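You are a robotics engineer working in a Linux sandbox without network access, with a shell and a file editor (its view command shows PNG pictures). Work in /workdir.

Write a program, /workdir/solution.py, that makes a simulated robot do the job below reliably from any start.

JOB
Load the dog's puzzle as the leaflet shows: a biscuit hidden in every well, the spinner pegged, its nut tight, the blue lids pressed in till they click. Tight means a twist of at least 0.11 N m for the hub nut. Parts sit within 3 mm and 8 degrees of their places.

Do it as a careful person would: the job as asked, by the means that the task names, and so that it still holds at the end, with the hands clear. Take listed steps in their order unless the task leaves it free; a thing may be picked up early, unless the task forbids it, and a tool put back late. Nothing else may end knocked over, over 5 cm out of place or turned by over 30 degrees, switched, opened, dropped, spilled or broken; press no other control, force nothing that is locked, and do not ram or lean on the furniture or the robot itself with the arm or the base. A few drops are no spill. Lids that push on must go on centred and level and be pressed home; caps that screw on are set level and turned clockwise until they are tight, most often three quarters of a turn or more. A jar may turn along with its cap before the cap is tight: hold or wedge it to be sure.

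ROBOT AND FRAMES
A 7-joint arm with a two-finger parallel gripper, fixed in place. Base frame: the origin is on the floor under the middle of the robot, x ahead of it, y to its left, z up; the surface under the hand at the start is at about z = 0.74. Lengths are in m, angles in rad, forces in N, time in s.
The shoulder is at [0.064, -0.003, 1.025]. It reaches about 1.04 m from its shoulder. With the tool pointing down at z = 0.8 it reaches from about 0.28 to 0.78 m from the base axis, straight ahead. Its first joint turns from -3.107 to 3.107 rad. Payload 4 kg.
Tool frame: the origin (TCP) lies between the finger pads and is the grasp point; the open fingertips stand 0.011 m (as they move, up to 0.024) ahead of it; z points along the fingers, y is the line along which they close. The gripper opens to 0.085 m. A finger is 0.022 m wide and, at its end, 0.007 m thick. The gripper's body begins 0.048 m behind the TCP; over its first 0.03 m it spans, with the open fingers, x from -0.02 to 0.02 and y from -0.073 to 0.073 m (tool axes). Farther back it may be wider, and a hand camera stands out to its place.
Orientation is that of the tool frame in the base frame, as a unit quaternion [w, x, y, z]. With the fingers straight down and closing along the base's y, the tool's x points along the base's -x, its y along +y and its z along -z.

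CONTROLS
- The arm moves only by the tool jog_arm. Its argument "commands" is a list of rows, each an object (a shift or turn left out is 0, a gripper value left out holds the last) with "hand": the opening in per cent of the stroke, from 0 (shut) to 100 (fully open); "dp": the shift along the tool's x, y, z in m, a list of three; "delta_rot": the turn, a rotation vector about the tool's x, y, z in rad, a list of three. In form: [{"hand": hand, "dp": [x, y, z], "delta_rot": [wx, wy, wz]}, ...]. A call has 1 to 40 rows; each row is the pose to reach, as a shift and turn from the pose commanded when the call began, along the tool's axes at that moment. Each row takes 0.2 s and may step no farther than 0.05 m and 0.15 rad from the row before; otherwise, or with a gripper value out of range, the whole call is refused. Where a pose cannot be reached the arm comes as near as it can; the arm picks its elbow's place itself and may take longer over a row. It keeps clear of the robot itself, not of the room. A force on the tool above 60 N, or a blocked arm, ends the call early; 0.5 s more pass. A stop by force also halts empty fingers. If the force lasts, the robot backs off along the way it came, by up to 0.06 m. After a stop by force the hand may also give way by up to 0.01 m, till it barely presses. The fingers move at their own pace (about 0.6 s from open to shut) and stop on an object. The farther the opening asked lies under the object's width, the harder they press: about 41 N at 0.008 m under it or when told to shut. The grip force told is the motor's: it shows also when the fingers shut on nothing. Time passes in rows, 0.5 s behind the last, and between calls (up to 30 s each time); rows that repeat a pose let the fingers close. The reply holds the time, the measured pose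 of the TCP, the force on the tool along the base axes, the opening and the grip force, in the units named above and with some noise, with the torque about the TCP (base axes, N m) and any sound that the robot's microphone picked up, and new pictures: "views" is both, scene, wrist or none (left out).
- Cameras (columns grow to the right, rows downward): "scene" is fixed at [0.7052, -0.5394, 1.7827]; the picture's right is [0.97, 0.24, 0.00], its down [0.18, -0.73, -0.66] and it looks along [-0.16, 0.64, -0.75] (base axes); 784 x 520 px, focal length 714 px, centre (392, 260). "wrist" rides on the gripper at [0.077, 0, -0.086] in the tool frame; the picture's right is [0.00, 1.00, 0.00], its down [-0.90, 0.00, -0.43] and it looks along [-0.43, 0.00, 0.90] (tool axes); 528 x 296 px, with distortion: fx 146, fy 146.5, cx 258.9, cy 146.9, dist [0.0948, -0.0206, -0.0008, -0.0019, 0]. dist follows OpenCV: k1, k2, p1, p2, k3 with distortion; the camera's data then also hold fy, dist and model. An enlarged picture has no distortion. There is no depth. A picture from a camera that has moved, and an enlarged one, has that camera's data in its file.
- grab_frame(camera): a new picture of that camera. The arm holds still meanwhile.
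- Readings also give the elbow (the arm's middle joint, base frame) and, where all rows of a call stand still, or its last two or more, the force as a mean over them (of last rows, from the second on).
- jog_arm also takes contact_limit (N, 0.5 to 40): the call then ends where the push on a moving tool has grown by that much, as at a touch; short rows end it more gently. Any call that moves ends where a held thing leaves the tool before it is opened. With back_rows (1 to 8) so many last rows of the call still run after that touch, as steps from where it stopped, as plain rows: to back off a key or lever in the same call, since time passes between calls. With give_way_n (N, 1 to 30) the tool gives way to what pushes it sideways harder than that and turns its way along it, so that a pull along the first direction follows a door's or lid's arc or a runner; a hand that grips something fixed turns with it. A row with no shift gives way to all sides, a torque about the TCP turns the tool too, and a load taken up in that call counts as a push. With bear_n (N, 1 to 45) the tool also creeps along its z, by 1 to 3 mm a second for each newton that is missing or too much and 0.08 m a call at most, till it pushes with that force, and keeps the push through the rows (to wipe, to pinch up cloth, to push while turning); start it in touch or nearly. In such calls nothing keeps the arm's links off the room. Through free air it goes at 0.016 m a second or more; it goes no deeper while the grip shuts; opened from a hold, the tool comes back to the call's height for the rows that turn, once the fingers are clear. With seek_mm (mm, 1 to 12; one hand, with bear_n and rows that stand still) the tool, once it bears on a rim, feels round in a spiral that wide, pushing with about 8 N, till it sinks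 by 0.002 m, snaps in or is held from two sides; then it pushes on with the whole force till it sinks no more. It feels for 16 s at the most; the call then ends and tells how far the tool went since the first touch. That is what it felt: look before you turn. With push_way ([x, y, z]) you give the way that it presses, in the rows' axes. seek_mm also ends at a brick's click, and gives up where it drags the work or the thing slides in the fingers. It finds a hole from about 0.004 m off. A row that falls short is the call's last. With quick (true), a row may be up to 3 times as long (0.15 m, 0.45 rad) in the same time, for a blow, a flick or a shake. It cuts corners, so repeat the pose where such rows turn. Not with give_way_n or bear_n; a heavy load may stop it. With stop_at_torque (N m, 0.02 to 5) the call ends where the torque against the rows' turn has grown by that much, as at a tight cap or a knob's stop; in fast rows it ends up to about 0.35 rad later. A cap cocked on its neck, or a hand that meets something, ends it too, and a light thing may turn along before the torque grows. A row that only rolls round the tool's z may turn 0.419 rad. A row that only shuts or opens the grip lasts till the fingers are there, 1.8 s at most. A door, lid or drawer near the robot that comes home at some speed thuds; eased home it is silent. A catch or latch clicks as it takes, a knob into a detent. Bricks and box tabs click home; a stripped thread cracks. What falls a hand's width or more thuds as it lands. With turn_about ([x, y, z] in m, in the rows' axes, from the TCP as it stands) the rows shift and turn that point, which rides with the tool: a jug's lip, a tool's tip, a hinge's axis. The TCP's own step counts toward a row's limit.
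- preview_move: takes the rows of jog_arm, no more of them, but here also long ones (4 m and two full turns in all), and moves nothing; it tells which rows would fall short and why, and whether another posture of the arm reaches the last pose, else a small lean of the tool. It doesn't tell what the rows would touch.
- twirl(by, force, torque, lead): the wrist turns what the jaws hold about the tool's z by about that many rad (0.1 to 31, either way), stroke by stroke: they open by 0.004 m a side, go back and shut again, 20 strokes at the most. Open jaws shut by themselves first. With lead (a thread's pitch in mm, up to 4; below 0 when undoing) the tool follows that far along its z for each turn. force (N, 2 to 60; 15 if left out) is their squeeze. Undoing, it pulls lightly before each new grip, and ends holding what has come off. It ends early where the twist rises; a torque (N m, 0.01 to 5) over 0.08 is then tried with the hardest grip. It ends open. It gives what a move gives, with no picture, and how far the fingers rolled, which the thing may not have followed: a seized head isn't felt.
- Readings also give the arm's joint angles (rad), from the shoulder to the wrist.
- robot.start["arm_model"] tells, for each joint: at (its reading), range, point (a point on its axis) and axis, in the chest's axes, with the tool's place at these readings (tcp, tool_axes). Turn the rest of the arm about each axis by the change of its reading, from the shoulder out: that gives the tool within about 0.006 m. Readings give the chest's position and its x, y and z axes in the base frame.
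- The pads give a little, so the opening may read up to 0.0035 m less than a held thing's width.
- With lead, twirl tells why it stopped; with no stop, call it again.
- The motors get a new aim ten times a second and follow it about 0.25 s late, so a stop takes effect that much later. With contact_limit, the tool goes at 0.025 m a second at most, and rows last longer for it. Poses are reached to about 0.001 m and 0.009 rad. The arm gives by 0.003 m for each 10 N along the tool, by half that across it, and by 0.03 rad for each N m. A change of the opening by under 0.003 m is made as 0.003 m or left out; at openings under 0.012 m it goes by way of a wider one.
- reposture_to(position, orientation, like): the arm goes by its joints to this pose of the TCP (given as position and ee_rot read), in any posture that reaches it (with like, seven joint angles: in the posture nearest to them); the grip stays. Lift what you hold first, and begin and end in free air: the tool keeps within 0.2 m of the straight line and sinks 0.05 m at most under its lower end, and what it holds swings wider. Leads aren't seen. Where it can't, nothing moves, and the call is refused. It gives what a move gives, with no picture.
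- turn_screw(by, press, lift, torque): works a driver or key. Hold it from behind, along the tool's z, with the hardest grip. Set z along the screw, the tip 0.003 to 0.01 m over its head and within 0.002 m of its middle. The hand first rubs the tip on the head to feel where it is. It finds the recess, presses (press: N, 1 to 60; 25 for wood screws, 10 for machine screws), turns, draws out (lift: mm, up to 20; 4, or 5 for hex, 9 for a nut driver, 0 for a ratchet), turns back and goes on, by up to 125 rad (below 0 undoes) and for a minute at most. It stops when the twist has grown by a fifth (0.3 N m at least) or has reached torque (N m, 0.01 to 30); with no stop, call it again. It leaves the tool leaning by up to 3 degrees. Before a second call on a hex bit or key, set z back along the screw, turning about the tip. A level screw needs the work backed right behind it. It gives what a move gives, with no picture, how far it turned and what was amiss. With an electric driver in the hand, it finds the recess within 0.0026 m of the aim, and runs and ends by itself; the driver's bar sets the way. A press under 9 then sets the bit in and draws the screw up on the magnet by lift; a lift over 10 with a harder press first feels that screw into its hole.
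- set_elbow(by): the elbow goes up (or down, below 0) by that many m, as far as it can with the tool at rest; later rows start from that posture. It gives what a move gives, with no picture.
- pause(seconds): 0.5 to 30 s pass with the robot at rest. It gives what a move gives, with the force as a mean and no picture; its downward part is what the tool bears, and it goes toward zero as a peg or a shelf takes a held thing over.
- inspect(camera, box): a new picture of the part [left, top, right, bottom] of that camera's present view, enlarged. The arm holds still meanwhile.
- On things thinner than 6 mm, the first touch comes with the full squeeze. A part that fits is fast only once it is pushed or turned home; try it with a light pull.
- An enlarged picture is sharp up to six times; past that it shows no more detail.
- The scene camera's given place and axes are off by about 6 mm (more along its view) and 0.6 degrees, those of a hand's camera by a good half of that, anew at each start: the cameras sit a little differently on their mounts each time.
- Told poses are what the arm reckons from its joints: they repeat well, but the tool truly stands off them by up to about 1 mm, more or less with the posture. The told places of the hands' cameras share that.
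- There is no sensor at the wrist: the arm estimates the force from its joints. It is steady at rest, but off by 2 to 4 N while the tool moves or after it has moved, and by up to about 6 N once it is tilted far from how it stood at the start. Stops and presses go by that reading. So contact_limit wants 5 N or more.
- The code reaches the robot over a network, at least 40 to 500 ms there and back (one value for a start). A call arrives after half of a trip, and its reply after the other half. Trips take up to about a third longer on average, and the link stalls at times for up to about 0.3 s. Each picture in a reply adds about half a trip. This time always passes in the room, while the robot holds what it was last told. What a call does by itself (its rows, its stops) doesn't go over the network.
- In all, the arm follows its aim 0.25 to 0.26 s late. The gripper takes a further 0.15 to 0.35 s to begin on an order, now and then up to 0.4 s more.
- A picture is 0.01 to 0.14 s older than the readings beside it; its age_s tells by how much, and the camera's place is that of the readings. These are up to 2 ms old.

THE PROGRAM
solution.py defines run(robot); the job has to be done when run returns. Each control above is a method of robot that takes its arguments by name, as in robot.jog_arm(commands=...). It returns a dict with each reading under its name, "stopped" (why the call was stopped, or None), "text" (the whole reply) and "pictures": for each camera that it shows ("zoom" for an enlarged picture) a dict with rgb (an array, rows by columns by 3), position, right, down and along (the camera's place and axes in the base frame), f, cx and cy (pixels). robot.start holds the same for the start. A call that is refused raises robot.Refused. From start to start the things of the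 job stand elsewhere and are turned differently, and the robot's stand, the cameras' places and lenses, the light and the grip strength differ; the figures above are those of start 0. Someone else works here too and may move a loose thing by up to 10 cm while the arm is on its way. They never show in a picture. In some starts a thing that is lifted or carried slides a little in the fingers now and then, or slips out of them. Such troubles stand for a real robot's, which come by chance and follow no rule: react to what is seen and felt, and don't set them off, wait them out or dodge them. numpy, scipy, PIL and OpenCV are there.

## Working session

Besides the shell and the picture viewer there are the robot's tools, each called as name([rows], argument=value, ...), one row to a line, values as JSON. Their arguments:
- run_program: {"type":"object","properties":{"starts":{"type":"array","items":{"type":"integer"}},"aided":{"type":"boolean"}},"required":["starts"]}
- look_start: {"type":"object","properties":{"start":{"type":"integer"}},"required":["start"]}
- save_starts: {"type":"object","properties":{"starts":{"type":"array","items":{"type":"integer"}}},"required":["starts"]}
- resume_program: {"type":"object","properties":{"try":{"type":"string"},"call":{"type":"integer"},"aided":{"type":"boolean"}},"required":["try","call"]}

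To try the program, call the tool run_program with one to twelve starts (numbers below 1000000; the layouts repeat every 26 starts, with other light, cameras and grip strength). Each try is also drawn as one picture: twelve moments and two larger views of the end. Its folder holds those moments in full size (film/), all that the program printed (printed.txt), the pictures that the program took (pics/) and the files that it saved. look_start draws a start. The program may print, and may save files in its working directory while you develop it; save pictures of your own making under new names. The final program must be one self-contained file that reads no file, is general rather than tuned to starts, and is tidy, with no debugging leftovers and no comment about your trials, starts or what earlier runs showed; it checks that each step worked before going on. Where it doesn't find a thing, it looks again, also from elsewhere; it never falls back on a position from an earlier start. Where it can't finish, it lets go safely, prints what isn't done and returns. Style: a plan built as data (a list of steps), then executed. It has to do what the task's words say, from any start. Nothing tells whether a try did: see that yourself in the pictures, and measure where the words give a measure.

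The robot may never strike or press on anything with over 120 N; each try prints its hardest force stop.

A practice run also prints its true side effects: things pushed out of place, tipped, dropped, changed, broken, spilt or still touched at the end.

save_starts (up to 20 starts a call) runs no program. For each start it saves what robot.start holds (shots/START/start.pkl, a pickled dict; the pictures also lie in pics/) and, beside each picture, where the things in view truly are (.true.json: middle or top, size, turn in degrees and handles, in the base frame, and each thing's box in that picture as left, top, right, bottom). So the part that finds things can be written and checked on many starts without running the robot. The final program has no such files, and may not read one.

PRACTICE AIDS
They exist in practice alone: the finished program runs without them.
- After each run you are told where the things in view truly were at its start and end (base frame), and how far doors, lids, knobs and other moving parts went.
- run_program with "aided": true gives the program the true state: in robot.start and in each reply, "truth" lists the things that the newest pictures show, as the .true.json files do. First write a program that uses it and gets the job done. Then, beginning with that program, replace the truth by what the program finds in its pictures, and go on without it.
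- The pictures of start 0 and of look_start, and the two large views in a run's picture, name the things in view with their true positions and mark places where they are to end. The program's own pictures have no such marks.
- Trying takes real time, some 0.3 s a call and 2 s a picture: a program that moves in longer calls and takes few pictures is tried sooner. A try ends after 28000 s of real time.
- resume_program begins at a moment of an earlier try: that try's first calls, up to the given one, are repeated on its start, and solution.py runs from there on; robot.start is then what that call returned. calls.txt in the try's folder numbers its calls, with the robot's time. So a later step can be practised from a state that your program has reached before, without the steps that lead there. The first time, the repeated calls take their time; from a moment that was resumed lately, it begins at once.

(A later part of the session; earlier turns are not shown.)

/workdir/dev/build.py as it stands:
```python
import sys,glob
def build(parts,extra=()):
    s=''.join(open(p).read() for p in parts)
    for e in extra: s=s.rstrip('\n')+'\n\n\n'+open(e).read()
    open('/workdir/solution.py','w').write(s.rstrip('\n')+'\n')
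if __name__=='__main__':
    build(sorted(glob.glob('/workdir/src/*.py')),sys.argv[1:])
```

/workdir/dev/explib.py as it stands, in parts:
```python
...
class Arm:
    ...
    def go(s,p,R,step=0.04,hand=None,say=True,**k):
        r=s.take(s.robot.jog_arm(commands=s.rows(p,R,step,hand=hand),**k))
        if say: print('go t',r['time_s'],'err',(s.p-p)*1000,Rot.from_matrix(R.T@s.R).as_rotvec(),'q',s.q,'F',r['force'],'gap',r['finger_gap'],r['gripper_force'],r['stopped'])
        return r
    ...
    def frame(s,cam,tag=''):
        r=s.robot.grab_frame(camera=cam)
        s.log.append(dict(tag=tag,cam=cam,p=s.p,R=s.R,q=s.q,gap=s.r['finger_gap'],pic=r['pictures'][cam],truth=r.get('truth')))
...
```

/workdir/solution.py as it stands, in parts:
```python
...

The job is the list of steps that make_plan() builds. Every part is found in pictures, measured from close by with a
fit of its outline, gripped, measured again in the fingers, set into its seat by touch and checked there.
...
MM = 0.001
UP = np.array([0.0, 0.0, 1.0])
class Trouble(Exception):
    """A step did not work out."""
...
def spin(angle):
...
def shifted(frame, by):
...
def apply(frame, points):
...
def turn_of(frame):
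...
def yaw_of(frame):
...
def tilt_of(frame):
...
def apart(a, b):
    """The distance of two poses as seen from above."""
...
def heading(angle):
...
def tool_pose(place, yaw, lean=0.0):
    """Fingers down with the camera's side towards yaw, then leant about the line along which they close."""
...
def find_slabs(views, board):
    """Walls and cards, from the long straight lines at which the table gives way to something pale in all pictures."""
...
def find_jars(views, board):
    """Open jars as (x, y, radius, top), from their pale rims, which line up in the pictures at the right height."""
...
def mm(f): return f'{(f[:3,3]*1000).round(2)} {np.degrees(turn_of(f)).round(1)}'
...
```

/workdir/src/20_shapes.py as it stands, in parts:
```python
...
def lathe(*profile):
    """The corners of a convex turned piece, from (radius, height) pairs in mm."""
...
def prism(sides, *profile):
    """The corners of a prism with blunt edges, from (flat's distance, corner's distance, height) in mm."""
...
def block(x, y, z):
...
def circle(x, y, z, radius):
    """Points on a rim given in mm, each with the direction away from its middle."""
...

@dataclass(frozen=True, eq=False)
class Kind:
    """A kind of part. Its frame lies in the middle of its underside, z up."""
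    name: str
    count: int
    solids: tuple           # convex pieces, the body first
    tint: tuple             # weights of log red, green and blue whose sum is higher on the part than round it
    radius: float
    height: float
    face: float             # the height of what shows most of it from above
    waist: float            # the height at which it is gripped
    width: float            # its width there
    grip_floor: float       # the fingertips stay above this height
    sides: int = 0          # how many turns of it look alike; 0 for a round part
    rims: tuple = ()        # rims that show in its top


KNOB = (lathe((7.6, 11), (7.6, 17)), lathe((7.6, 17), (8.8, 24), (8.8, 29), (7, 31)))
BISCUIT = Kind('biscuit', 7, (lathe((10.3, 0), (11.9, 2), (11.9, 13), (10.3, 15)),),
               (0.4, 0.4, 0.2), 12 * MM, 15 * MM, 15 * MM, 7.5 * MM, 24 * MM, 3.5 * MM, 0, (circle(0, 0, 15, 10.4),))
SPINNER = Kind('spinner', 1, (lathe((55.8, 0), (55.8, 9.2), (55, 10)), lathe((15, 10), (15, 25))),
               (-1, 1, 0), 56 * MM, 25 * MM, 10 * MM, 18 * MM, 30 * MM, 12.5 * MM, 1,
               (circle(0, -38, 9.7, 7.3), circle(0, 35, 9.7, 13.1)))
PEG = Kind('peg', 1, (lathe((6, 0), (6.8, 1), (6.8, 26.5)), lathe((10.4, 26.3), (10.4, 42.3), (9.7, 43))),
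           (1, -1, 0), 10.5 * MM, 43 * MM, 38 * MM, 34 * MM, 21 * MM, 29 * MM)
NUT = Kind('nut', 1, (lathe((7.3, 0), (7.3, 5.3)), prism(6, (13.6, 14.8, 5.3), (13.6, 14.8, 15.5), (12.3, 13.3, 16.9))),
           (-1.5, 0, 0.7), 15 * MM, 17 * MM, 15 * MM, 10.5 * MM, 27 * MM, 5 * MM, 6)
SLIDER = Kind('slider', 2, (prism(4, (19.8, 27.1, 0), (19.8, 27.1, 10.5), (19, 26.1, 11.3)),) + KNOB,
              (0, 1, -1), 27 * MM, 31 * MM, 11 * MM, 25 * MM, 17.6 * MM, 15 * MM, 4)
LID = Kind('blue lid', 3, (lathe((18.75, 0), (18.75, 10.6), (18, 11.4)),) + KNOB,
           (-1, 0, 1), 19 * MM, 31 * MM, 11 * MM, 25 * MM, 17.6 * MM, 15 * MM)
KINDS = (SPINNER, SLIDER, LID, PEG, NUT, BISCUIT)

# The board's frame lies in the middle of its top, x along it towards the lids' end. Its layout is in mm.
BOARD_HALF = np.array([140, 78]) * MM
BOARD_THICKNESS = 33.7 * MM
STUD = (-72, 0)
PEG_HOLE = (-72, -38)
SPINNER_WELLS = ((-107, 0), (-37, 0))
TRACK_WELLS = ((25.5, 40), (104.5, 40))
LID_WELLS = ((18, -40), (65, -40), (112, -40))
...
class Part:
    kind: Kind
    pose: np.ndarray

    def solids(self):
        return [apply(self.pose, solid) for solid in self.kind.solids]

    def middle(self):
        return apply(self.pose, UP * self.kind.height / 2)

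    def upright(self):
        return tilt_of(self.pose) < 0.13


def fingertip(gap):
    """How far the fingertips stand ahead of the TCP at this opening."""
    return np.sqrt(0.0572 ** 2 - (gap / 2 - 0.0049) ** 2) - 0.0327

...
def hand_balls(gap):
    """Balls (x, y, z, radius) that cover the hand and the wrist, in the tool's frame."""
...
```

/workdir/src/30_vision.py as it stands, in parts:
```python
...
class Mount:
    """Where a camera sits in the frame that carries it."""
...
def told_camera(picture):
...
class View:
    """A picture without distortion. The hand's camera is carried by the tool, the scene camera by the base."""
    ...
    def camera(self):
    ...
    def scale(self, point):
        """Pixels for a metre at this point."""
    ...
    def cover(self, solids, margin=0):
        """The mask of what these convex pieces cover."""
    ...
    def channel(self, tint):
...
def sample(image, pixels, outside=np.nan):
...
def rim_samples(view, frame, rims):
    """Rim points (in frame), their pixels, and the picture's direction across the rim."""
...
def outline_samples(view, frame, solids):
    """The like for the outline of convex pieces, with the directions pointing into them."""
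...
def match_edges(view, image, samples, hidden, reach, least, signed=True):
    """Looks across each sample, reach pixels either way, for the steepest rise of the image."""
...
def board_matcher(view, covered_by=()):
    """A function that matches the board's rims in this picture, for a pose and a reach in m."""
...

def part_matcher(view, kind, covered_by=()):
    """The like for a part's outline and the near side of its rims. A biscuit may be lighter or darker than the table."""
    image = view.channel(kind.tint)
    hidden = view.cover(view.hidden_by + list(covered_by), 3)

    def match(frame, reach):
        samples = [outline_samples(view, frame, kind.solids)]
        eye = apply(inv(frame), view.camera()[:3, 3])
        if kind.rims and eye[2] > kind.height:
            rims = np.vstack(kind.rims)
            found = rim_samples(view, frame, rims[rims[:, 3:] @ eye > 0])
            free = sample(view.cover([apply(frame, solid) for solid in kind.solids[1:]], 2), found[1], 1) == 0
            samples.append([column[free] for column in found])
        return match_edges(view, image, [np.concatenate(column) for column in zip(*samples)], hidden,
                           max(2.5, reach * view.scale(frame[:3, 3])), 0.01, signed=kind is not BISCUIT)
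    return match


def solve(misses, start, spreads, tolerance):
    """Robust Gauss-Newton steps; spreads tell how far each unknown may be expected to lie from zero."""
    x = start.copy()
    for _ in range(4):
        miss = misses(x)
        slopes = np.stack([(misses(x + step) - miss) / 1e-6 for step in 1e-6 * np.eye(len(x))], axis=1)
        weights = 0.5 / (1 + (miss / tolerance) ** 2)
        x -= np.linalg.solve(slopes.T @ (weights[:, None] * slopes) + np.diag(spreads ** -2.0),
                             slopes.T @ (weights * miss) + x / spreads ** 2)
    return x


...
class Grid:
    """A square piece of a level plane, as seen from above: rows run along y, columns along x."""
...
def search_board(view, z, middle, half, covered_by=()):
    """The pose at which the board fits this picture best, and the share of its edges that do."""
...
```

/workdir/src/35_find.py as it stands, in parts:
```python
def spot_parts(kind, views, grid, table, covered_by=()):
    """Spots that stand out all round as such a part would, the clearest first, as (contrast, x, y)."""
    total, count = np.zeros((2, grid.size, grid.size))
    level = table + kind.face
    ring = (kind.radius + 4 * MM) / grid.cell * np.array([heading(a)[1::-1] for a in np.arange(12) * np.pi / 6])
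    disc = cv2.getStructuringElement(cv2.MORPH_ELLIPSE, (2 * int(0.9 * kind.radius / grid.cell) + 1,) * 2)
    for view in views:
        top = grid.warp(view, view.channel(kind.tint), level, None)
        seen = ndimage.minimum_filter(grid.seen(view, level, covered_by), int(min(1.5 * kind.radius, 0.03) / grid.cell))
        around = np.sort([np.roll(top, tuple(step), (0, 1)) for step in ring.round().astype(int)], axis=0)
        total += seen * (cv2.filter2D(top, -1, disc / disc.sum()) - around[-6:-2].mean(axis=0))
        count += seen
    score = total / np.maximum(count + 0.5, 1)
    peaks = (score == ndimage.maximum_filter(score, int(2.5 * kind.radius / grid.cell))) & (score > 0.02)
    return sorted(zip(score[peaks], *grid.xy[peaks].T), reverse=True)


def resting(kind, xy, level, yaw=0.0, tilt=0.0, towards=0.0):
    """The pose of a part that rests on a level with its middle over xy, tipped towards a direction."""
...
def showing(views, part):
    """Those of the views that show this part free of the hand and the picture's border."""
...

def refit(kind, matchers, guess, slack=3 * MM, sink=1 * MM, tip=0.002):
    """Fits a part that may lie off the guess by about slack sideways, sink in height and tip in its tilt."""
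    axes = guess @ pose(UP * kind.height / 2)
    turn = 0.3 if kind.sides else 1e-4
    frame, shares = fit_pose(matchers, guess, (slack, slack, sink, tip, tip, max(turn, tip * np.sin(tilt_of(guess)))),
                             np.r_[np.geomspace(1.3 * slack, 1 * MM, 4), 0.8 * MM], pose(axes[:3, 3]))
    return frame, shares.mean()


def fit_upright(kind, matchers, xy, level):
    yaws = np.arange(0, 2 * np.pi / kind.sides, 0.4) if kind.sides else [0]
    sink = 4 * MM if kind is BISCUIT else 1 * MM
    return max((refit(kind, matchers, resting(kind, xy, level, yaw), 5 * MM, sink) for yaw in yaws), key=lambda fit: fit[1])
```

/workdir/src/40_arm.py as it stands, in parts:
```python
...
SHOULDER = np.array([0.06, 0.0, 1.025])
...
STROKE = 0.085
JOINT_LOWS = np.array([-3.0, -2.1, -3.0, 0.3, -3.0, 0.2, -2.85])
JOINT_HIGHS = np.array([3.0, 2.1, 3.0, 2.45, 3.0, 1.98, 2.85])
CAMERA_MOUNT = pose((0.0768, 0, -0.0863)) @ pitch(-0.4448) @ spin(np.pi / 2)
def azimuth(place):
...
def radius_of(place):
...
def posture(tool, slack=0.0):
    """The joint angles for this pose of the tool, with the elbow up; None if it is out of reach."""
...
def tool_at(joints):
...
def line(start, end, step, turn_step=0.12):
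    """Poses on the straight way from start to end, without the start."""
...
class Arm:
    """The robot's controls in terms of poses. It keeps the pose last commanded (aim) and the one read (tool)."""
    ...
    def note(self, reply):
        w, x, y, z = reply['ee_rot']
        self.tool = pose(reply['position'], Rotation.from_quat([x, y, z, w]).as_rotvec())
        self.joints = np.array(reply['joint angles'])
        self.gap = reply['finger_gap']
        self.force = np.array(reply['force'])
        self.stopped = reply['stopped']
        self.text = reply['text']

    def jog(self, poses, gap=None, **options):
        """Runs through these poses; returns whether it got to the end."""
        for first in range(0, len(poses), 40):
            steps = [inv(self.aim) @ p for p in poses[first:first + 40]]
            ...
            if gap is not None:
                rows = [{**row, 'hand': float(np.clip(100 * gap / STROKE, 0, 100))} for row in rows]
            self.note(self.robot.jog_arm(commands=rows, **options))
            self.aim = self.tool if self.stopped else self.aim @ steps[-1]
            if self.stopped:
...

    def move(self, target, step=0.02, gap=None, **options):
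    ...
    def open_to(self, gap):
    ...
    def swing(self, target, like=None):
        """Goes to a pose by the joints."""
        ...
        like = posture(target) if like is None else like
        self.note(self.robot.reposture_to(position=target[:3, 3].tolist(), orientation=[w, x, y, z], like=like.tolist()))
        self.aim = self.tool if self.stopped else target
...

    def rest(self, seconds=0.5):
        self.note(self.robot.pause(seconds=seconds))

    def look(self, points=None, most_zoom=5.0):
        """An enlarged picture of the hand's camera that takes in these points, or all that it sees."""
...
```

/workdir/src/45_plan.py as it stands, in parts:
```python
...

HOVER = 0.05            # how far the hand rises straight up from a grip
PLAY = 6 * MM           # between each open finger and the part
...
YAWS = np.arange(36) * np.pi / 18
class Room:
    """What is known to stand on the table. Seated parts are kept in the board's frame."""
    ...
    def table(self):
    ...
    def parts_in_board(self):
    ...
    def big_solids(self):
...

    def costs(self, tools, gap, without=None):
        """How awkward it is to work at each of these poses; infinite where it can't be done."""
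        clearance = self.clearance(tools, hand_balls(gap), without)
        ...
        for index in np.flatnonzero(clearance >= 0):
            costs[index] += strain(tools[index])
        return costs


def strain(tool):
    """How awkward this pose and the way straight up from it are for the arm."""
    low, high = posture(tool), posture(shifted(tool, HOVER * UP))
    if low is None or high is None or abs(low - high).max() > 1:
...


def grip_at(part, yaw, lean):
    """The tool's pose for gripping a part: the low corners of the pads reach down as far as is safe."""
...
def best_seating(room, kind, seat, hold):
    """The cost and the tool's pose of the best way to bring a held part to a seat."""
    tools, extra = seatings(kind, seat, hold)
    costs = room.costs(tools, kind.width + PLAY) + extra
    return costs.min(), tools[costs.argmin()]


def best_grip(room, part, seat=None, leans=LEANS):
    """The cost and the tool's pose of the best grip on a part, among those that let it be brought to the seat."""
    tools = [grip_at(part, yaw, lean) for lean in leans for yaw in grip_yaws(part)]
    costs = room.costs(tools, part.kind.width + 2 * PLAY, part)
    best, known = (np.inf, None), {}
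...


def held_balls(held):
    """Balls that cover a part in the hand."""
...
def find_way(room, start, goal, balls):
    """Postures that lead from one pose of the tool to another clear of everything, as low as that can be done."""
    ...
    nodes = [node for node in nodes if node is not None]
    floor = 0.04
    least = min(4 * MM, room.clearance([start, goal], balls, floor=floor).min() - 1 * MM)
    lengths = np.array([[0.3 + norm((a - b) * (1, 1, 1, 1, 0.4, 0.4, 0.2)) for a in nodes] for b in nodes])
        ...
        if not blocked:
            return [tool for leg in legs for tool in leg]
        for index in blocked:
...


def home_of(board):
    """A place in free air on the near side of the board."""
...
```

View /workdir/tmp/m.png

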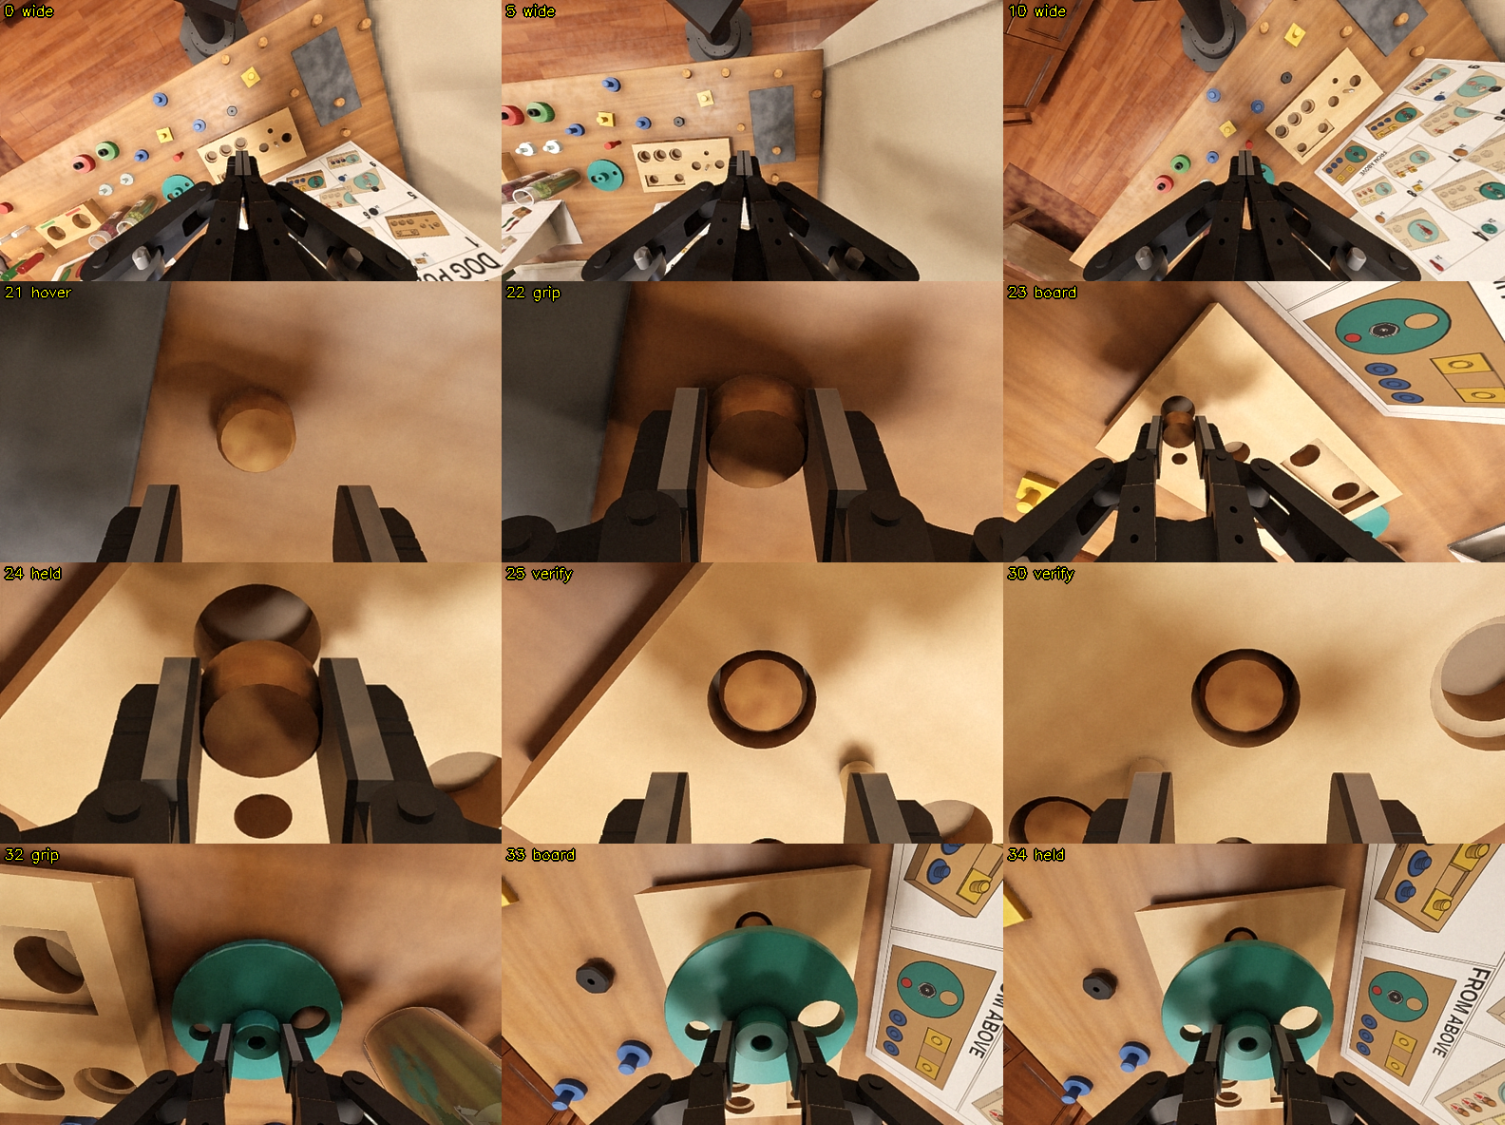

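```bash
cd /workdir; python - <<'EOF'
p='/workdir/src/20_shapes.py'; s=open(p).read()
old=s[s.index("@dataclass(frozen=True, eq=False)\nclass Kind"):s.index("# The board's frame lies")]
new='''@dataclass(frozen=True, eq=False)
class Kind:
    """A kind of part. Its frame lies in the middle of its underside, z up."""
    name: str
    solids: tuple           # convex pieces, the body first
    radius: float
    height: float
    tint: tuple             # weights of log red, green and blue whose sum is higher on the part than round it
    contrast: float         # by how much at least
    face: float             # the height of what shows most of it from above
    waist: float            # the height at which it is gripped
    width: float            # its width there
    grip_floor: float       # the fingertips stay above this height
    tilts: tuple            # at which it can lie, other than upright
    sides: int = 0          # how many turns of it look alike; 0 for a round part
    rims: tuple = ()        # rims that show in its top


KNOB = (lathe((7.6, 11), (7.6, 17)), lathe((7.6, 17), (8.8, 24), (8.8, 29), (7, 31)))
BISCUIT = Kind(
    'biscuit', (lathe((10.3, 0), (11.9, 2), (11.9, 13), (10.3, 15)),), 12 * MM, 15 * MM,
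    tint=(0.4, 0.4, 0.2), contrast=0.02, face=15 * MM, waist=7.5 * MM, width=24 * MM, grip_floor=3.5 * MM,
    tilts=(0.45, 1.57), rims=(circle(0, 0, 15, 10.4),))
SPINNER = Kind(
    'spinner', (lathe((55.8, 0), (55.8, 9.2), (55, 10)), lathe((15, 10), (15, 25))), 56 * MM, 25 * MM,
    tint=(-1, 1, 0), contrast=0.15, face=10 * MM, waist=18 * MM, width=30 * MM, grip_floor=12.5 * MM,
    tilts=(), sides=1, rims=(circle(0, -38, 9.7, 7.3), circle(0, 35, 9.7, 13.1)))
PEG = Kind(
    'peg', (lathe((6, 0), (6.8, 1), (6.8, 26.5)), lathe((10.4, 26.3), (10.4, 42.3), (9.7, 43))), 10.5 * MM, 43 * MM,
    tint=(1, -1, 0), contrast=0.1, face=38 * MM, waist=34 * MM, width=21 * MM, grip_floor=29 * MM, tilts=(1.5,))
NUT = Kind(
    'nut', (lathe((7.3, 0), (7.3, 5.3)), prism(6, (13.6, 14.8, 5.3), (13.6, 14.8, 15.5), (12.3, 13.3, 16.9))),
    15 * MM, 17 * MM, tint=(-1.5, 0, 0.7), contrast=0.1, face=15 * MM, waist=10.5 * MM, width=27 * MM,
    grip_floor=5 * MM, tilts=(0.7, 1.57), sides=6)
SLIDER = Kind(
    'slider', (prism(4, (19.8, 27.1, 0), (19.8, 27.1, 10.5), (19, 26.1, 11.3)),) + KNOB, 27 * MM, 31 * MM,
    tint=(0, 1, -1), contrast=0.1, face=11 * MM, waist=25 * MM, width=17.6 * MM, grip_floor=15 * MM,
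    tilts=(1.57, 2.1), sides=4)
LID = Kind(
    'blue lid', (lathe((18.75, 0), (18.75, 10.6), (18, 11.4)),) + KNOB, 19 * MM, 31 * MM,
    tint=(-1, 0, 1), contrast=0.2, face=11 * MM, waist=25 * MM, width=17.6 * MM, grip_floor=15 * MM, tilts=(1.57, 2.06))
KINDS = (SPINNER, SLIDER, LID, PEG, NUT, BISCUIT)

'''
s=s.replace(old,new)
s=s.replace("""    pose: np.ndarray

    def solids""","""    pose: np.ndarray
    share: float = 1.0      # of its edges that were found where they belong

    def solids""")
s=s.replace("""        return tilt_of(self.pose) < 0.13
""","""        return tilt_of(self.pose) < 0.13

    def surroundings(self, margin=12 * MM):
        half = np.array([-1, 1]) * (self.kind.radius + margin)
        return self.middle() + block(half, half, np.array([-0.5, 0.5]) * self.kind.height)
""")
open(p,'w').write(s)

p='/workdir/src/35_find.py'; s=open(p).read()
s=s.replace("(score > 0.02)","(score > kind.contrast)")
old=s[s.index("def refit("):]
new='''def refit(kind, matchers, guess, slack=3 * MM, sink=1 * MM, tip=0.002):
    """Fits a part that may lie off the guess by about slack sideways, sink in height and tip in its tilt."""
    axes = guess @ pose(UP * kind.height / 2)
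    turn = 0.3 if kind.sides else 1e-4
    frame, shares = fit_pose(matchers, guess, (slack, slack, sink, tip, tip, max(turn, tip * np.sin(tilt_of(guess)))),
                             np.r_[np.geomspace(1.3 * slack, 1 * MM, 4), 0.8 * MM], pose(axes[:3, 3]))
    return Part(kind, frame, shares.mean())


def clearest(parts):
    return max(parts, key=lambda part: part.share)


def fit_upright(kind, matchers, xy, level):
    yaws = np.arange(0, 2 * np.pi / kind.sides, 0.4) if kind.sides else [0]
    sink = 4 * MM if kind is BISCUIT else 1 * MM
    slack = 12 * MM if kind is PEG else 5 * MM
    return clearest(refit(kind, matchers, resting(kind, xy, level, yaw), slack, sink) for yaw in yaws)


def fit_resting(kind, matchers, xy, level):
    """Fits a part near xy on a level, however it lies there."""
    upright = fit_upright(kind, matchers, xy, level)
    if upright.share > 0.85 or not kind.tilts:
        return upright
    tipped = clearest(refit(kind, matchers, resting(kind, xy, level, towards, tilt, towards), 6 * MM, 3 * MM, 0.25)
                      for tilt in kind.tilts for towards in np.arange(10) * np.pi / 5)
    tipped = refit(kind, matchers, tipped.pose, 2 * MM, 2 * MM, 0.25)
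    if kind is BISCUIT and tilt_of(tipped.pose) > np.pi / 2:
        tipped.pose = tipped.pose @ pose(kind.height * UP, (np.pi, 0, 0))
    return tipped if tipped.share > upright.share + 0.08 else upright


def find_parts(kind, views, grid, level, covered_by):
    """Parts of this kind that the pictures show on a level."""
    found = []
    for rank, (_, x, y) in enumerate(spot_parts(kind, views, grid, level, covered_by)[:60 if kind is BISCUIT else 6]):
        matchers = [part_matcher(view, kind, covered_by) for view in showing(views, Part(kind, resting(kind, (x, y), level)))]
        if matchers:
            part = fit_upright(kind, matchers, (x, y), level)
            if part.share < 0.6 and rank < (12 if kind is BISCUIT else 3):
                part = fit_resting(kind, matchers, (x, y), level)
            found.append(part)
    return [part for part in found if part.share > 0.4]


'''
s=s.replace(old,new)
open(p,'w').write(s)

p='/workdir/src/45_plan.py'; s=open(p).read()
s=s.replace("HOVER = 0.05            # how far the hand rises straight up from a grip","TRAVEL = 0.085          # how high over the table parts are carried: above all that the board may hold")
s=s.replace('''    def costs(self, tools, gap, without=None):
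        """How awkward it is to work at each of these poses; infinite where it can't be done."""''','''    def rise(self, frame):
        """The way straight up that takes a part from this pose to the height for travel."""
        return UP * max(self.table + TRAVEL - frame[2, 3], 0.015)

    def costs(self, tools, gap, rise, without=None):
        """How awkward it is to work at each of these poses and to rise from it; infinite where it can't be done."""''')
s=s.replace("costs[index] += strain(tools[index])","costs[index] += strain(tools[index], rise)")
s=s.replace('''def strain(tool):
    """How awkward this pose and the way straight up from it are for the arm."""
    low, high = posture(tool), posture(shifted(tool, HOVER * UP))''','''def strain(tool, rise):
    """How awkward this pose and the way up from it are for the arm."""
    low, high = posture(tool), posture(shifted(tool, rise))''')
s=s.replace("room.costs(tools, kind.width + PLAY) + extra","room.costs(tools, kind.width + PLAY, room.rise(seat)) + extra")
s=s.replace("room.costs(tools, part.kind.width + 2 * PLAY, part)","room.costs(tools, part.kind.width + 2 * PLAY, room.rise(part.pose), part)")
s=s.replace("""    floor = 0.04
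""","""    floor = TRAVEL - 0.015
""")
s=s.replace("            return [tool for leg in legs for tool in leg]","            return [nodes[index] for index in way[1:]]")
s=s.replace('''def home_of(board):''','''def vantage(room, point, height, rolls, lean):
    """A pose in free air that has the hand's camera this high over a point, or as near to that as can be."""
    options = []
    for share in np.arange(0, 1.01, 0.1):
        for roll in rolls:
            place = np.r_[(1 - share) * point[:2] + share * home_of(room.board)[:2], point[2] + height]
            tool = tool_pose(place, azimuth(place) + roll, lean)
            options.append((share, shifted(tool, place - (tool @ CAMERA_MOUNT)[:3, 3])))
    shares, tools = zip(*options)
    costs = room.costs(tools, STROKE, 0 * UP) + 3 * np.array(shares)
    return tools[costs.argmin()]


def home_of(board):''')
open(p,'w').write(s)
p='/workdir/src/40_arm.py'; s=open(p).read()
s=s.replace("JOINT_LOWS = np.array([-3.0, -2.1, -3.0, 0.3,","JOINT_LOWS = np.array([-3.0, -2.1, -3.0, 0.15,")
s=s.replace('''    def rest(self''','''    def twirl(self, **options):
        self.note(self.robot.twirl(**options))
        self.aim = self.tool

    def rest(self''')
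open(p,'w').write(s)
EOF
cat > src/50_job.py <<'EOF'
# ------------------------------------------------------------------------------------------------------------ job

CALIBRATION = ((2.6, 0.16, 0), (1.4, 0.11, 0), (0, 0.13, 0), (0, 0.12, 0.35), (-1.4, 0.11, 0), (-2.6, 0.16, 0))
SURVEYS = ((0.15, 0.43, 0, 0.45), (0.27, 0.34, 2.7, 0.2), (0.2, 0.33, 1.4, 0.3), (0.3, 0.33, -1.4, 0.3))
TOUCH = 6               # N; the least push that the arm tells from its own noise


@dataclass(frozen=True, eq=False)
class Seat:
    """Where a part belongs, in the board's frame and in mm."""
    kind: Kind
    spot: tuple
    level: float            # of its underside when it is home
    entry: float            # of its underside when it first can touch something
    let_go: float           # of its underside, at the most, when it may be let go

    def pose(self, level=None):
        return pose(np.array([*self.spot, self.level if level is None else level]) * MM)


class Job:
    """The things that the steps of the plan do."""

    def __init__(self, robot):
        self.arm = Arm(robot)
        self.room = None
        self.held = None            # the part in the fingers, in the tool's frame
        self.ruled_out = []         # parts that a close look did not confirm
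        self.surveys = 0

    # Moving

    def travel(self, goal, gap=None):
        arm = self.arm
        if gap is not None and abs(gap - arm.gap) > 3 * MM:
            arm.open_to(gap)
        for joints in find_way(self.room, arm.aim, goal, np.vstack([hand_balls(arm.gap), held_balls(self.held)])):
            if not arm.swing(tool_at(joints), joints):
                raise Trouble(f'the arm stopped on its way: {arm.stopped}')
        arm.rest()

    def rise(self):
        """Straight up to the height for travel."""
        arm = self.arm
        balls = np.vstack([hand_balls(arm.gap), held_balls(self.held)])
        lowest = (apply(arm.aim, balls[:, :3])[:, 2] - balls[:, 3]).min()
        if lowest < self.room.table + TRAVEL - 5 * MM:
            arm.move(shifted(arm.aim, UP * (self.room.table + TRAVEL - lowest)), 8 * MM)

    def lower(self, target, start):
        """Straight down onto target: briskly to start above it, then by touch. Returns whether nothing was met."""
        arm = self.arm
        near = shifted(target, start * UP)
        if not arm.move(near, 4 * MM, contact_limit=2 * TOUCH):
            return False
        return arm.move(shifted(target, (arm.aim - arm.tool)[:3, 3] * (1, 1, 0)), 1 * MM, contact_limit=TOUCH)

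    # Looking

    def covers(self, without=None):
        """The parts that may hide something of the board."""
        parts = [part for part in self.room.parts_in_board() if part.kind is not BISCUIT]
        parts += [Part(self.held.kind, self.arm.tool @ self.held.pose)] if self.held else []
        return [solid for part in parts if without is None or apart(part.pose, without) > 5 * MM for solid in part.solids()]

    def look_at_board(self, board):
        return self.arm.look(apply(board, block((-0.155, 0.155), (-0.09, 0.09), [0])))

    def fit_board(self, guess):
        matcher = board_matcher(self.look_at_board(guess), self.covers())
        board, shares = fit_pose([matcher], guess, (0.005, 0.005, 1e-5, 1e-5, 1e-5, 0.05), np.array([4, 2, 1, 1]) * MM)
        return board if shares[0] > 0.6 else None

    def follow_board(self):
        """Measures where the board is now, from here or else from above. Returns whether all is as expected."""
        room, before = self.room, self.room.board
        board = self.fit_board(before)
        if board is not None:
            room.board = board
            return apart(board, before) < 3 * MM
        for roll in (0, 1.5, -1.5):
            self.travel(vantage(room, before[:3, 3], 0.27, [roll], 0.3))
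            room.board = level_like(before, search_board(self.arm.look(), before[2, 3], before[:3, 3], 0.3)[0])
            board = self.fit_board(room.board)
            room.board = before if board is None else board
            if board is not None:
                return False
        raise Trouble('the board is not to be seen')

    def find_board(self):
        """Finds the board in the scene camera's picture and takes the hand to its near side."""
        arm = self.arm
        picture = arm.robot.grab_frame(camera='scene')['pictures']['scene']
        board, share = search_board(View(picture, Mount(told_camera(picture))), 0.773, (0.3, 0), 0.85)
        if share < 0.3:
            raise Trouble('the board is not to be seen')
        self.room = Room(pose([*board[:2, 3], 0.773], (0, 0, yaw_of(board))))
        home = home_of(self.room.board)
        raised = shifted(arm.aim, UP * max(0, home[2] - arm.aim[2, 3]))
        arm.jog(line(arm.aim, raised, 0.03) + line(raised, shifted(raised, home - raised[:3, 3]), 0.04), 0)
        arm.swing(tool_pose(home, azimuth(home) + np.clip(arm.joints[6], -2.5, 2.5)))

    def calibrate(self):
        """Fits the camera's place on the hand and the board's pose to pictures of the board from all round."""
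        room, views = self.room, []
        middle = room.board[:3, 3]
        place = SHOULDER + heading(azimuth(middle)) * min(radius_of(middle) - 0.07, 0.62)
        side = np.copysign(1, self.arm.joints[6])
        for roll, height, lean in CALIBRATION:
            self.travel(tool_pose([*place[:2], middle[2] + height], azimuth(middle) + side * roll, lean))
            views.append(self.look_at_board(room.board))
        self.arm.mount.frame = CAMERA_MOUNT
        board, _ = search_board(views[3], middle[2], middle, 0.28)
        board, shares = fit_pose([board_matcher(view) for view in views], board, (0.02, 0.02, 0.003, 0.003, 0.003, 0.1),
                                 np.array([10, 7, 5, 3, 2, 1, 1]) * MM, mount_spreads=(0.005,) * 3 + (0.01,) * 3)
        if shares.min() < 0.7:
            raise Trouble('the pictures of the board do not agree')
        room.board = pose(board[:3, 3], (0, 0, yaw_of(board)))

    def survey(self):
        """Looks the table over, each time from other places, and notes the loose parts; at first the obstacles too."""
        arm, room = self.arm, self.room
        spread, height, roll, lean = SURVEYS[self.surveys % len(SURVEYS)]
        middle = room.board[:3, 3] - 0.09 * heading(azimuth(room.board[:3, 3])) - BOARD_THICKNESS * UP
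        wides, tiles = [], []
        for side in (-1, 0, 1):
            self.travel(vantage(room, middle + side * spread * room.board[:3, 0], height, [roll], lean), 0)
            wides.append(arm.look())
            for u, v in ((-1, -1), (-1, 1), (1, -1), (1, 1)):
                rays = [(-0.04 * u, -0.03 * v - 0.1, 1), (1.08 * u, 0.62 * v - 0.1, 1)]
                tiles.append(arm.look(apply(arm.tool @ CAMERA_MOUNT, rays)))
        if not self.surveys:
            room.slabs, room.jars = find_slabs(wides, room.board), find_jars(wides, room.board)
        self.surveys += 1
        grid = Grid(room.board[:3, 3], 0.6, 2 * MM)
        for kind in KINDS:
            for part in find_parts(kind, tiles, grid, room.table, room.big_solids() + self.covers()):
                if not any(same_place(part, other) for other in room.loose + self.ruled_out):
                    room.loose.append(part)

    def measure(self, part, views):
        """Takes a close look at a loose part and updates it."""
        view = self.arm.look(part.surroundings(0.02))
        matchers = [part_matcher(view, part.kind)]
        if views:
            found = refit(part.kind, matchers + [part_matcher(v, part.kind) for v in views], part.pose, 2 * MM, 2 * MM,
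                          0.002 if part.upright() else 0.1)
        else:
            level = np.vstack(part.solids())[:, 2].min()
            found = fit_resting(part.kind, matchers, part.middle()[:2], max(level, self.room.table))
        views.append(view)
        if found.share < 0.55:
            self.room.loose.remove(part)
            self.ruled_out.append(part)
            raise Trouble(f'there is no {part.kind.name} where it was seen')
        part.pose, part.share = found.pose, found.share

    def measure_held(self):
        """Checks that the part is still in the fingers. Returns whether it sits there as it did."""
        arm, held = self.arm, self.held
        view = arm.look(Part(held.kind, arm.tool @ held.pose).surroundings())
        matchers = [part_matcher(view, held.kind)]
        found = refit(held.kind, matchers, view.carrier @ held.pose, 2 * MM, 2 * MM, 0.05)
        if found.share < 0.65:
            found = clearest(refit(held.kind, matchers, view.carrier @ pose((0, 0, slide), (0, tip, 0)) @ held.pose,
                                   5 * MM, 5 * MM, 0.2) for slide in (0, 5 * MM) for tip in (0, -0.2, 0.2))
        slip = inv(view.carrier @ held.pose) @ found.pose
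        if found.share < 0.4 or (norm(slip[:3, 3]) < 1.5 * MM and tilt_of(slip) < 0.05):
            return True
        held.pose = inv(view.carrier) @ found.pose
        return False

    def see_seated(self, seat):
        """The part in this seat as it looks from here, or else from above, in the board's frame."""
        room, kind = self.room, seat.kind
        for overhead in (True,) if kind is SPINNER else (False, True):
            if overhead:
                self.travel(vantage(room, (room.board @ seat.pose(0))[:3, 3], 0.19, np.arange(-2.4, 2.5, 0.8), 0.15))
                self.follow_board()
            guess = room.board @ seat.pose()
            view = self.arm.look(Part(kind, guess).surroundings(0.02))
            matchers = [top_matcher(view, kind, self.covers(guess)) if kind is BISCUIT else
                        part_matcher(view, kind, [] if kind is NUT else self.covers(guess), floor=room.board[2, 3] + seat.entry * MM)]
            yaws = np.arange(0, 2 * np.pi / kind.sides, 0.4) if kind.sides else [0]
            found = clearest(refit(kind, matchers, guess @ spin(yaw), 2 * MM, 2 * MM, 0.02) for yaw in yaws)
            off = inv(guess) @ found.pose
            if found.share > 0.55 and norm(off[:3, 3]) < 3.5 * MM:
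                return Part(kind, inv(room.board) @ found.pose, found.share)
        return None

    # Handling

    def choose(self, kind, seat):
        """The loose part of this kind that is surest and easiest to bring to the seat."""
        for _ in SURVEYS:
            parts = [part for part in self.room.loose if part.kind is kind]
            costs = [best_grip(self.room, part, seat)[0] + 10 * max(0, 0.65 - part.share) for part in parts]
            if parts and min(costs) < np.inf:
                return parts[int(np.argmin(costs))]
            self.survey()
        raise Trouble(f'no {kind.name} is to be had')

    def pick(self, part, seat):
        arm, room, kind = self.arm, self.room, part.kind
        gap, views = kind.width + 2 * PLAY, []
        self.travel(shifted(best_grip(room, part, seat)[1], room.rise(part.pose)), gap)
        self.measure(part, views)
        cost, grip = best_grip(room, part, seat)
        if cost == np.inf:
            raise Trouble(f'the {kind.name} can not be gripped')
        self.travel(shifted(grip, room.rise(part.pose)))
        arm.move(shifted(grip, UP * (kind.height - kind.grip_floor + 8 * MM)), 8 * MM)
        before = part.middle()
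        self.measure(part, views)
        grip = shifted(grip, part.middle() - before)
        if not self.lower(grip, 6 * MM):
            if arm.tool[2, 3] > grip[2, 3] + 5 * MM:
                raise Trouble(f'something is in the way at the {kind.name}')
            arm.move(shifted(arm.aim, 1.5 * MM * UP))
        arm.open_to(kind.width - (4 if kind is BISCUIT else 8) * MM)
        if abs(arm.gap - kind.width + 1 * MM) > 3 * MM:
            arm.open_to(gap)
            raise Trouble(f'the fingers did not close on the {kind.name}')
        view = arm.look(part.surroundings())
        found = refit(kind, [part_matcher(view, kind)], part.pose, 2 * MM, 0.5 * MM, 0.01 if part.upright() else 0.1)
        self.held = Part(kind, inv(view.carrier) @ (found.pose if found.share > 0.5 else part.pose))
        room.loose.remove(part)
        self.rise()

    def check_hold(self):
        if self.arm.gap < self.held.kind.width - 3.5 * MM:
            name, self.held = self.held.kind.name, None
            raise Trouble(f'the {name} slipped out of the fingers')

    def held_level(self):
        """How high the held part's underside is over the board, in mm."""
        return (inv(self.room.board) @ self.arm.tool @ self.held.pose)[2, 3] / MM

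    def hover_over(self, seat):
        """Carries the held part over its seat, till board and part are as expected. Returns the pose that seats it."""
        room = self.room
        for _ in range(4):
            goal = room.board @ seat.pose(seat.let_go)
            cost, tool = best_seating(room, seat.kind, goal, self.held.pose)
            if cost == np.inf:
                raise Trouble(f'the {seat.kind.name} can not be set in as it is held')
            self.travel(shifted(tool, room.rise(goal)))
            self.check_hold()
            before = room.board
            if self.measure_held() and self.follow_board():
                return shifted(room.board @ inv(before) @ tool, UP * (seat.level - seat.let_go) * MM)
        raise Trouble(f'the {seat.kind.name} or the board keeps moving')

    def set_in(self, seat):
        """Lowers the held part into its seat, feeling for the way in where it meets a rim."""
        arm = self.arm
        for _ in range(4):
            tool = self.hover_over(seat)
            lowest = seat.let_go - 2 if seat.kind is BISCUIT else seat.level - 1
            self.lower(shifted(tool, UP * (lowest - seat.level) * MM), (seat.entry + 4 - lowest) * MM)
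            self.check_hold()
            if seat.let_go < self.held_level() < seat.entry + 2 and seat.kind is not BISCUIT:
                arm.jog([arm.aim] * 3, bear_n=9, seek_mm=3, push_way=(-arm.aim[2, :3]).tolist())
                arm.aim = arm.tool
                self.check_hold()
            if self.held_level() <= seat.let_go:
                return
            self.rise()
        raise Trouble(f'the {seat.kind.name} does not go in')

    def let_go(self):
        kind, self.held = self.held.kind, None
        self.arm.open_to(kind.width + PLAY)
        self.rise()

    def confirm(self, seat):
        part = self.see_seated(seat)
        if part is None:
            raise Trouble(f'the {seat.kind.name} is not in its seat')
        self.room.seated.append(part)

    def bring(self, seat):
        goal = self.room.board @ seat.pose(seat.let_go)
        if self.held is None:
            self.pick(self.choose(seat.kind, goal), goal)
        self.set_in(seat)

    def place(self, seat):
        self.bring(seat)
        self.let_go()
        self.confirm(seat)

    def line_up(self, seat):
        """Turns the spinner on its stud till its small hole lies over the board's."""
        arm, room = self.arm, self.room
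        spinner = next(part for part in room.seated if part.kind is SPINNER)
        for _ in range(5):
            turn = -yaw_of(spinner.pose)
            if abs(turn) < 0.02:
                return
            hub = room.board @ seat.pose()
            turns = [hub @ spin(share * turn) @ inv(hub) for share in np.linspace(0, 1, int(abs(turn) / 0.1) + 3)]
            grips = [grip_at(Part(SPINNER, hub), yaw, lean) for yaw in YAWS for lean in (0, 0.15)]
            costs = sum(room.costs([by @ grip for grip in grips], SPINNER.width + PLAY, room.rise(hub), Part(SPINNER, hub))
                        for by in turns)
            if costs.min() == np.inf:
                raise Trouble('the spinner is out of reach')
            grip = grips[costs.argmin()]
            self.travel(shifted(grip, room.rise(hub)), SPINNER.width + 2 * PLAY)
            if not self.lower(grip, 4 * MM):
                raise Trouble('something is in the way at the spinner')
            arm.open_to(SPINNER.width - 3 * MM)
            arm.jog([by @ grip for by in turns] + [turns[-1] @ grip] * 2)
            arm.open_to(SPINNER.width + PLAY)
            self.rise()
            spinner.pose = (self.see_seated(seat) or spinner).pose
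        raise Trouble('the spinner does not line up')

    def screw_on(self, seat):
        self.bring(seat)
        for _ in range(6):
            self.arm.twirl(by=12, force=20, torque=0.18, lead=1.0)
            if 'torque asked for' in self.arm.text or 'nothing' in self.arm.text:
                break
        self.let_go()
        self.confirm(seat)

    def press_in(self, seat):
        arm = self.arm
        self.bring(seat)
        for force in (15, 25, 35, 45):
            arm.jog([arm.aim] * 5, bear_n=force, push_way=(-arm.aim[2, :3]).tolist())
            arm.aim = arm.tool
            if 'click' in arm.text:
                break
        self.let_go()
        self.confirm(seat)

    def recover(self):
        if self.room is not None:
            self.rise()


def level_like(board, found):
    """The board's pose with the place and the turn of found."""
    return pose([*found[:2, 3], board[2, 3]], (0, 0, yaw_of(found)))


def same_place(part, other):
    return part.kind is other.kind and norm((part.middle() - other.middle())[:2]) < 1.3 * part.kind.radius


EOF
cat > src/60_run.py <<'EOF'
# ----------------------------------------------------------------------------------------------------------- plan

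@dataclass(frozen=True)
class Step:
    what: str
    action: object
    arguments: tuple = ()
    attempts: int = 6


def make_plan():
    """The leaflet's steps, in its order."""
    def biscuits(wells, level, where):
        return [Step(f'put a biscuit into {where} well {number}', Job.place, (Seat(BISCUIT, well, level, 0, 1),))
                for number, well in enumerate(wells, 1)]

    spinner = Seat(SPINNER, STUD, 0, 35, 2)
    return [
        Step('find the board', Job.find_board),
        Step('measure the board', Job.calibrate),
        Step('look the table over', Job.survey),
        *biscuits(SPINNER_WELLS, -18, 'spinner'),
        Step('put the spinner on its stud', Job.place, (spinner,)),
        Step('line the spinner up', Job.line_up, (spinner,)),
        Step('peg the spinner', Job.place, (Seat(PEG, PEG_HOLE, -16.3, 10, -13),)),
        Step('screw the nut on tight', Job.screw_on, (Seat(NUT, STUD, 25, 35, 36),)),
        *biscuits(TRACK_WELLS, -25.5, 'track'),
        *[Step(f'cover track well {number} with a slider', Job.place, (Seat(SLIDER, (x + inward, y), -8, 0, -6),))
          for number, ((x, y), inward) in enumerate(zip(TRACK_WELLS, (0.5, -0.5)), 1)],
        *biscuits(LID_WELLS, -25.5, 'lid'),
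        *[Step(f'press blue lid {number} in', Job.press_in, (Seat(LID, well, -8, 0, -1.5),))
          for number, well in enumerate(LID_WELLS, 1)],
    ]


def carry_out(job, step, refused):
    """Tries a step till it has worked; returns whether it has."""
    for _ in range(step.attempts):
        try:
            step.action(job, *step.arguments)
            return True
        except (Trouble, refused) as trouble:
            print(f'{step.what}: {trouble}')
            job.recover()
    return False


def run(robot):
    job, plan = Job(robot), make_plan()
    while plan and carry_out(job, plan[0], robot.Refused):
        plan.pop(0)
    print('Not done: ' + '; '.join(step.what for step in plan) if plan else 'The puzzle is loaded.')
EOF
python - <<'EOF'
p='/workdir/src/30_vision.py'; s=open(p).read()
old=s[s.index("def part_matcher("):s.index("def solve(")]
new='''def part_matcher(view, kind, covered_by=(), floor=0.0):
    """The like for a part's outline above a floor and for the near side of its rims.

    A biscuit may be lighter or darker than the table.
    """
    image = view.channel(kind.tint)
    hidden = view.cover(view.hidden_by + list(covered_by), 3)

    def match(frame, reach):
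        outline = outline_samples(view, frame, kind.solids)
        samples = [[column[apply(frame, outline[0])[:, 2] > floor] for column in outline]]
        eye = apply(inv(frame), view.camera()[:3, 3])
        if kind.rims and eye[2] > kind.height:
            rims = np.vstack(kind.rims)
            found = rim_samples(view, frame, rims[rims[:, 3:] @ eye > 0])
            free = sample(view.cover([apply(frame, solid) for solid in kind.solids[1:]], 2), found[1], 1) == 0
            samples.append([column[free] for column in found])
        return match_edges(view, image, [np.concatenate(column) for column in zip(*samples)], hidden,
                           max(2.5, reach * view.scale(frame[:3, 3])), 0.01, signed=kind is not BISCUIT)
    return match


def top_matcher(view, kind, covered_by=()):
    """The like for the top of a biscuit in a well, which is lighter than the gap round it."""
    image = -view.channel(kind.tint)
    hidden = view.cover(view.hidden_by + list(covered_by), 3)

    def match(frame, reach):
        return match_edges(view, image, rim_samples(view, frame, kind.rims[0]), hidden,
                           max(2.5, reach * view.scale(frame[:3, 3])), 0.015)
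    return match


'''
s=s.replace(old,new); open(p,'w').write(s)
p='/workdir/src/50_job.py'; s=open(p).read()
s=s.replace("floor=room.board[2, 3] + seat.entry * MM)","floor=room.board[2, 3] + {PEG: 10 * MM}.get(kind, 0) - 0.5 * MM)")
open(p,'w').write(s)
EOF
cat > dev/trace.py <<'EOF'
import pickle as _pk, time as _t, sys as _sys, traceback as _tb
np.set_printoptions(precision=3,suppress=True,linewidth=200)
_LOG=[]; _J=[None]; _D=[0]; _T=[0.0]; _OUT=[]
def _p(*a): _OUT.append('  '*_D[0]+' '.join(str(x) for x in a))
def _mm(f): return f'{(f[:3,3]*1000).round(1)} {np.degrees(turn_of(f)).round(1)}'
def _show(x):
    if isinstance(x,Part): return f'<{x.kind.name} {_mm(x.pose)} {x.share:.2f}>'
    if isinstance(x,Seat): return f'{x.kind.name}@{x.spot}'
    if isinstance(x,Kind): return x.name
    if isinstance(x,np.ndarray) and x.shape==(4,4): return _mm(x)
    if isinstance(x,list): return f'[{len(x)}]'
    if isinstance(x,float): return f'{x:.4f}'
    return str(x)
def _wrap(name,quiet_in=False):
    f=getattr(Job,name)
    def g(self,*a,**k):
        _J[0]=self
        if not quiet_in: _p(f'{name}',*[_show(x) for x in a],f't={_T[0]:.0f} call={_N[0]}')
        _D[0]+=1
        try: r=f(self,*a,**k)
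        finally: _D[0]-=1
        if name=='measure': _p('measured',_show(a[0]))
        elif name=='fit_board': _p('fit_board',None if r is None else _mm(inv(a[0])@r))
        elif name=='survey':
            for q in self.room.loose: _p('   ',_show(q))
            _p('    slabs',[(_mm(s.foot),round(s.half_length,2),round(np.degrees(s.slope))) for s in self.room.slabs],'jars',np.array(self.room.jars))
        elif name=='calibrate': _p('board',_mm(self.room.board),'mount',_mm(inv(CAMERA_MOUNT)@self.arm.mount.frame))
        elif name=='pick' and self.held: _p('held',_mm(self.held.pose@pose(turn=(np.pi,0,0))),'gap',self.arm.gap,'lean',round(np.pi-tilt_of(self.arm.tool),2))
        elif name=='lower': _p('lower',r,'off',_mm(inv(a[0])@self.arm.tool),'part',_rel())
        elif r is not None and name!='hover_over': _p(name,'->',_show(r))
        return r
    setattr(Job,name,g)
def _rel():
    j=_J[0]
    return _mm(inv(j.room.board)@j.arm.tool@j.held.pose) if j and j.held else ''
_QUIET=('measure','fit_board','lower','measure_held','see_seated','choose')
_SKIP=('travel','rise','covers','look_at_board','check_hold','held_level','follow_board','bring','confirm','let_go','hover_over')
for _n in [n for n,v in vars(Job).items() if callable(v) and not n.startswith('_') and n not in _SKIP]: _wrap(_n,_n in _QUIET)
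_N=[0]
class _Spy:
    def __init__(s,r): s.r=r; s.start=r.start; s.Refused=r.Refused
    def __getattr__(s,name):
        f=getattr(s.r,name)
        def g(**k):
            _N[0]+=1
            try: r=f(**k)
            except s.Refused as e: _p('REFUSED',name,e); raise
            _T[0]=r.get('time_s',_T[0])
            extra=[l for l in r['text'].split('\n') if l and not l.startswith(('time_s','position','ee_rot','force','mean force','torque','finger_gap','gripper_force','joint','elbow','chest'))]
            if name not in ('inspect','grab_frame') and (extra or 'bear_n' in k):
                j=_J[0]
                if j: j.arm.note(r)
                _p('!',_N[0],name,{a:b for a,b in k.items() if a not in('commands','position','orientation','like','push_way')},'F',r['force'],'gap',r['finger_gap'],_rel(),' | '.join(extra).replace("the force on the tool changed by as much as was asked; the commanded pose now lies on the row's line, as far along as the tool got",'touch')[:400])
            return r
        return g
_look=Arm.look
def _look2(self,*a,**k):
    v=_look(self,*a,**k); fr=_sys._getframe(1); tag=fr.f_code.co_name
    if tag=='look_at_board': tag=_sys._getframe(2).f_code.co_name
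    if tag=='survey': tag='tile' if a else 'wide'
    j=_J[0]; v.number=len(_LOG)
    _LOG.append(dict(tag=tag,jpg=cv2.imencode('.png',v.rgb)[1],f=v.focal,c=v.centre,carrier=v.carrier,gap=self.gap,board=j.room.board,call=_N[0],
        held=(j.held.kind.name,j.held.pose) if j.held else None,seated=[(p.kind.name,p.pose) for p in j.room.seated],loose=[(p.kind.name,p.pose) for p in j.room.loose]))
    _p(f'#{v.number} {tag}') if tag not in('tile','wide','calibrate','fit_board') else None
    return v
Arm.look=_look2
_fp=fit_pose
def fit_pose(*a,**k):
    r=_fp(*a,**k); c=_sys._getframe(1).f_code.co_name
    if c in('calibrate','fit_board'): _p(f'#{len(_LOG)-1} shares',r[1])
    return r
_rf=refit
def refit(kind,matchers,guess,*a,**k):
    r=_rf(kind,matchers,guess,*a,**k); c=_sys._getframe(1).f_code.co_name
    if c in('pick','measure_held'): _p('refit',_mm(inv(guess)@r.pose),round(r.share,2))
    return r
_print=print
def print(*a): _p('PRINT',*a)
_run=run
def run(robot):
    t0=_t.time()
    try: _run(_Spy(robot))
    except Exception: _p('CRASH',_tb.format_exc())
    j=_J[0]
    _pk.dump(dict(log=_LOG,mount=j.arm.mount.frame,board=j.room.board if j.room else None),open('log.pkl','wb'))
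    open('trace.txt','w').write('\n'.join(_OUT)+f'\nreal {_t.time()-t0:.0f}\n')
    _print('\n'.join(l.strip()[:150] for l in _OUT if 'PRINT' in l or 'CRASH' in l)[-600:])
EOF
python dev/build.py dev/trace.py; python -c "import ast;ast.parse(open('/workdir/solution.py').read())"; wc -l solution.py
```

```text
1474 solution.py
```

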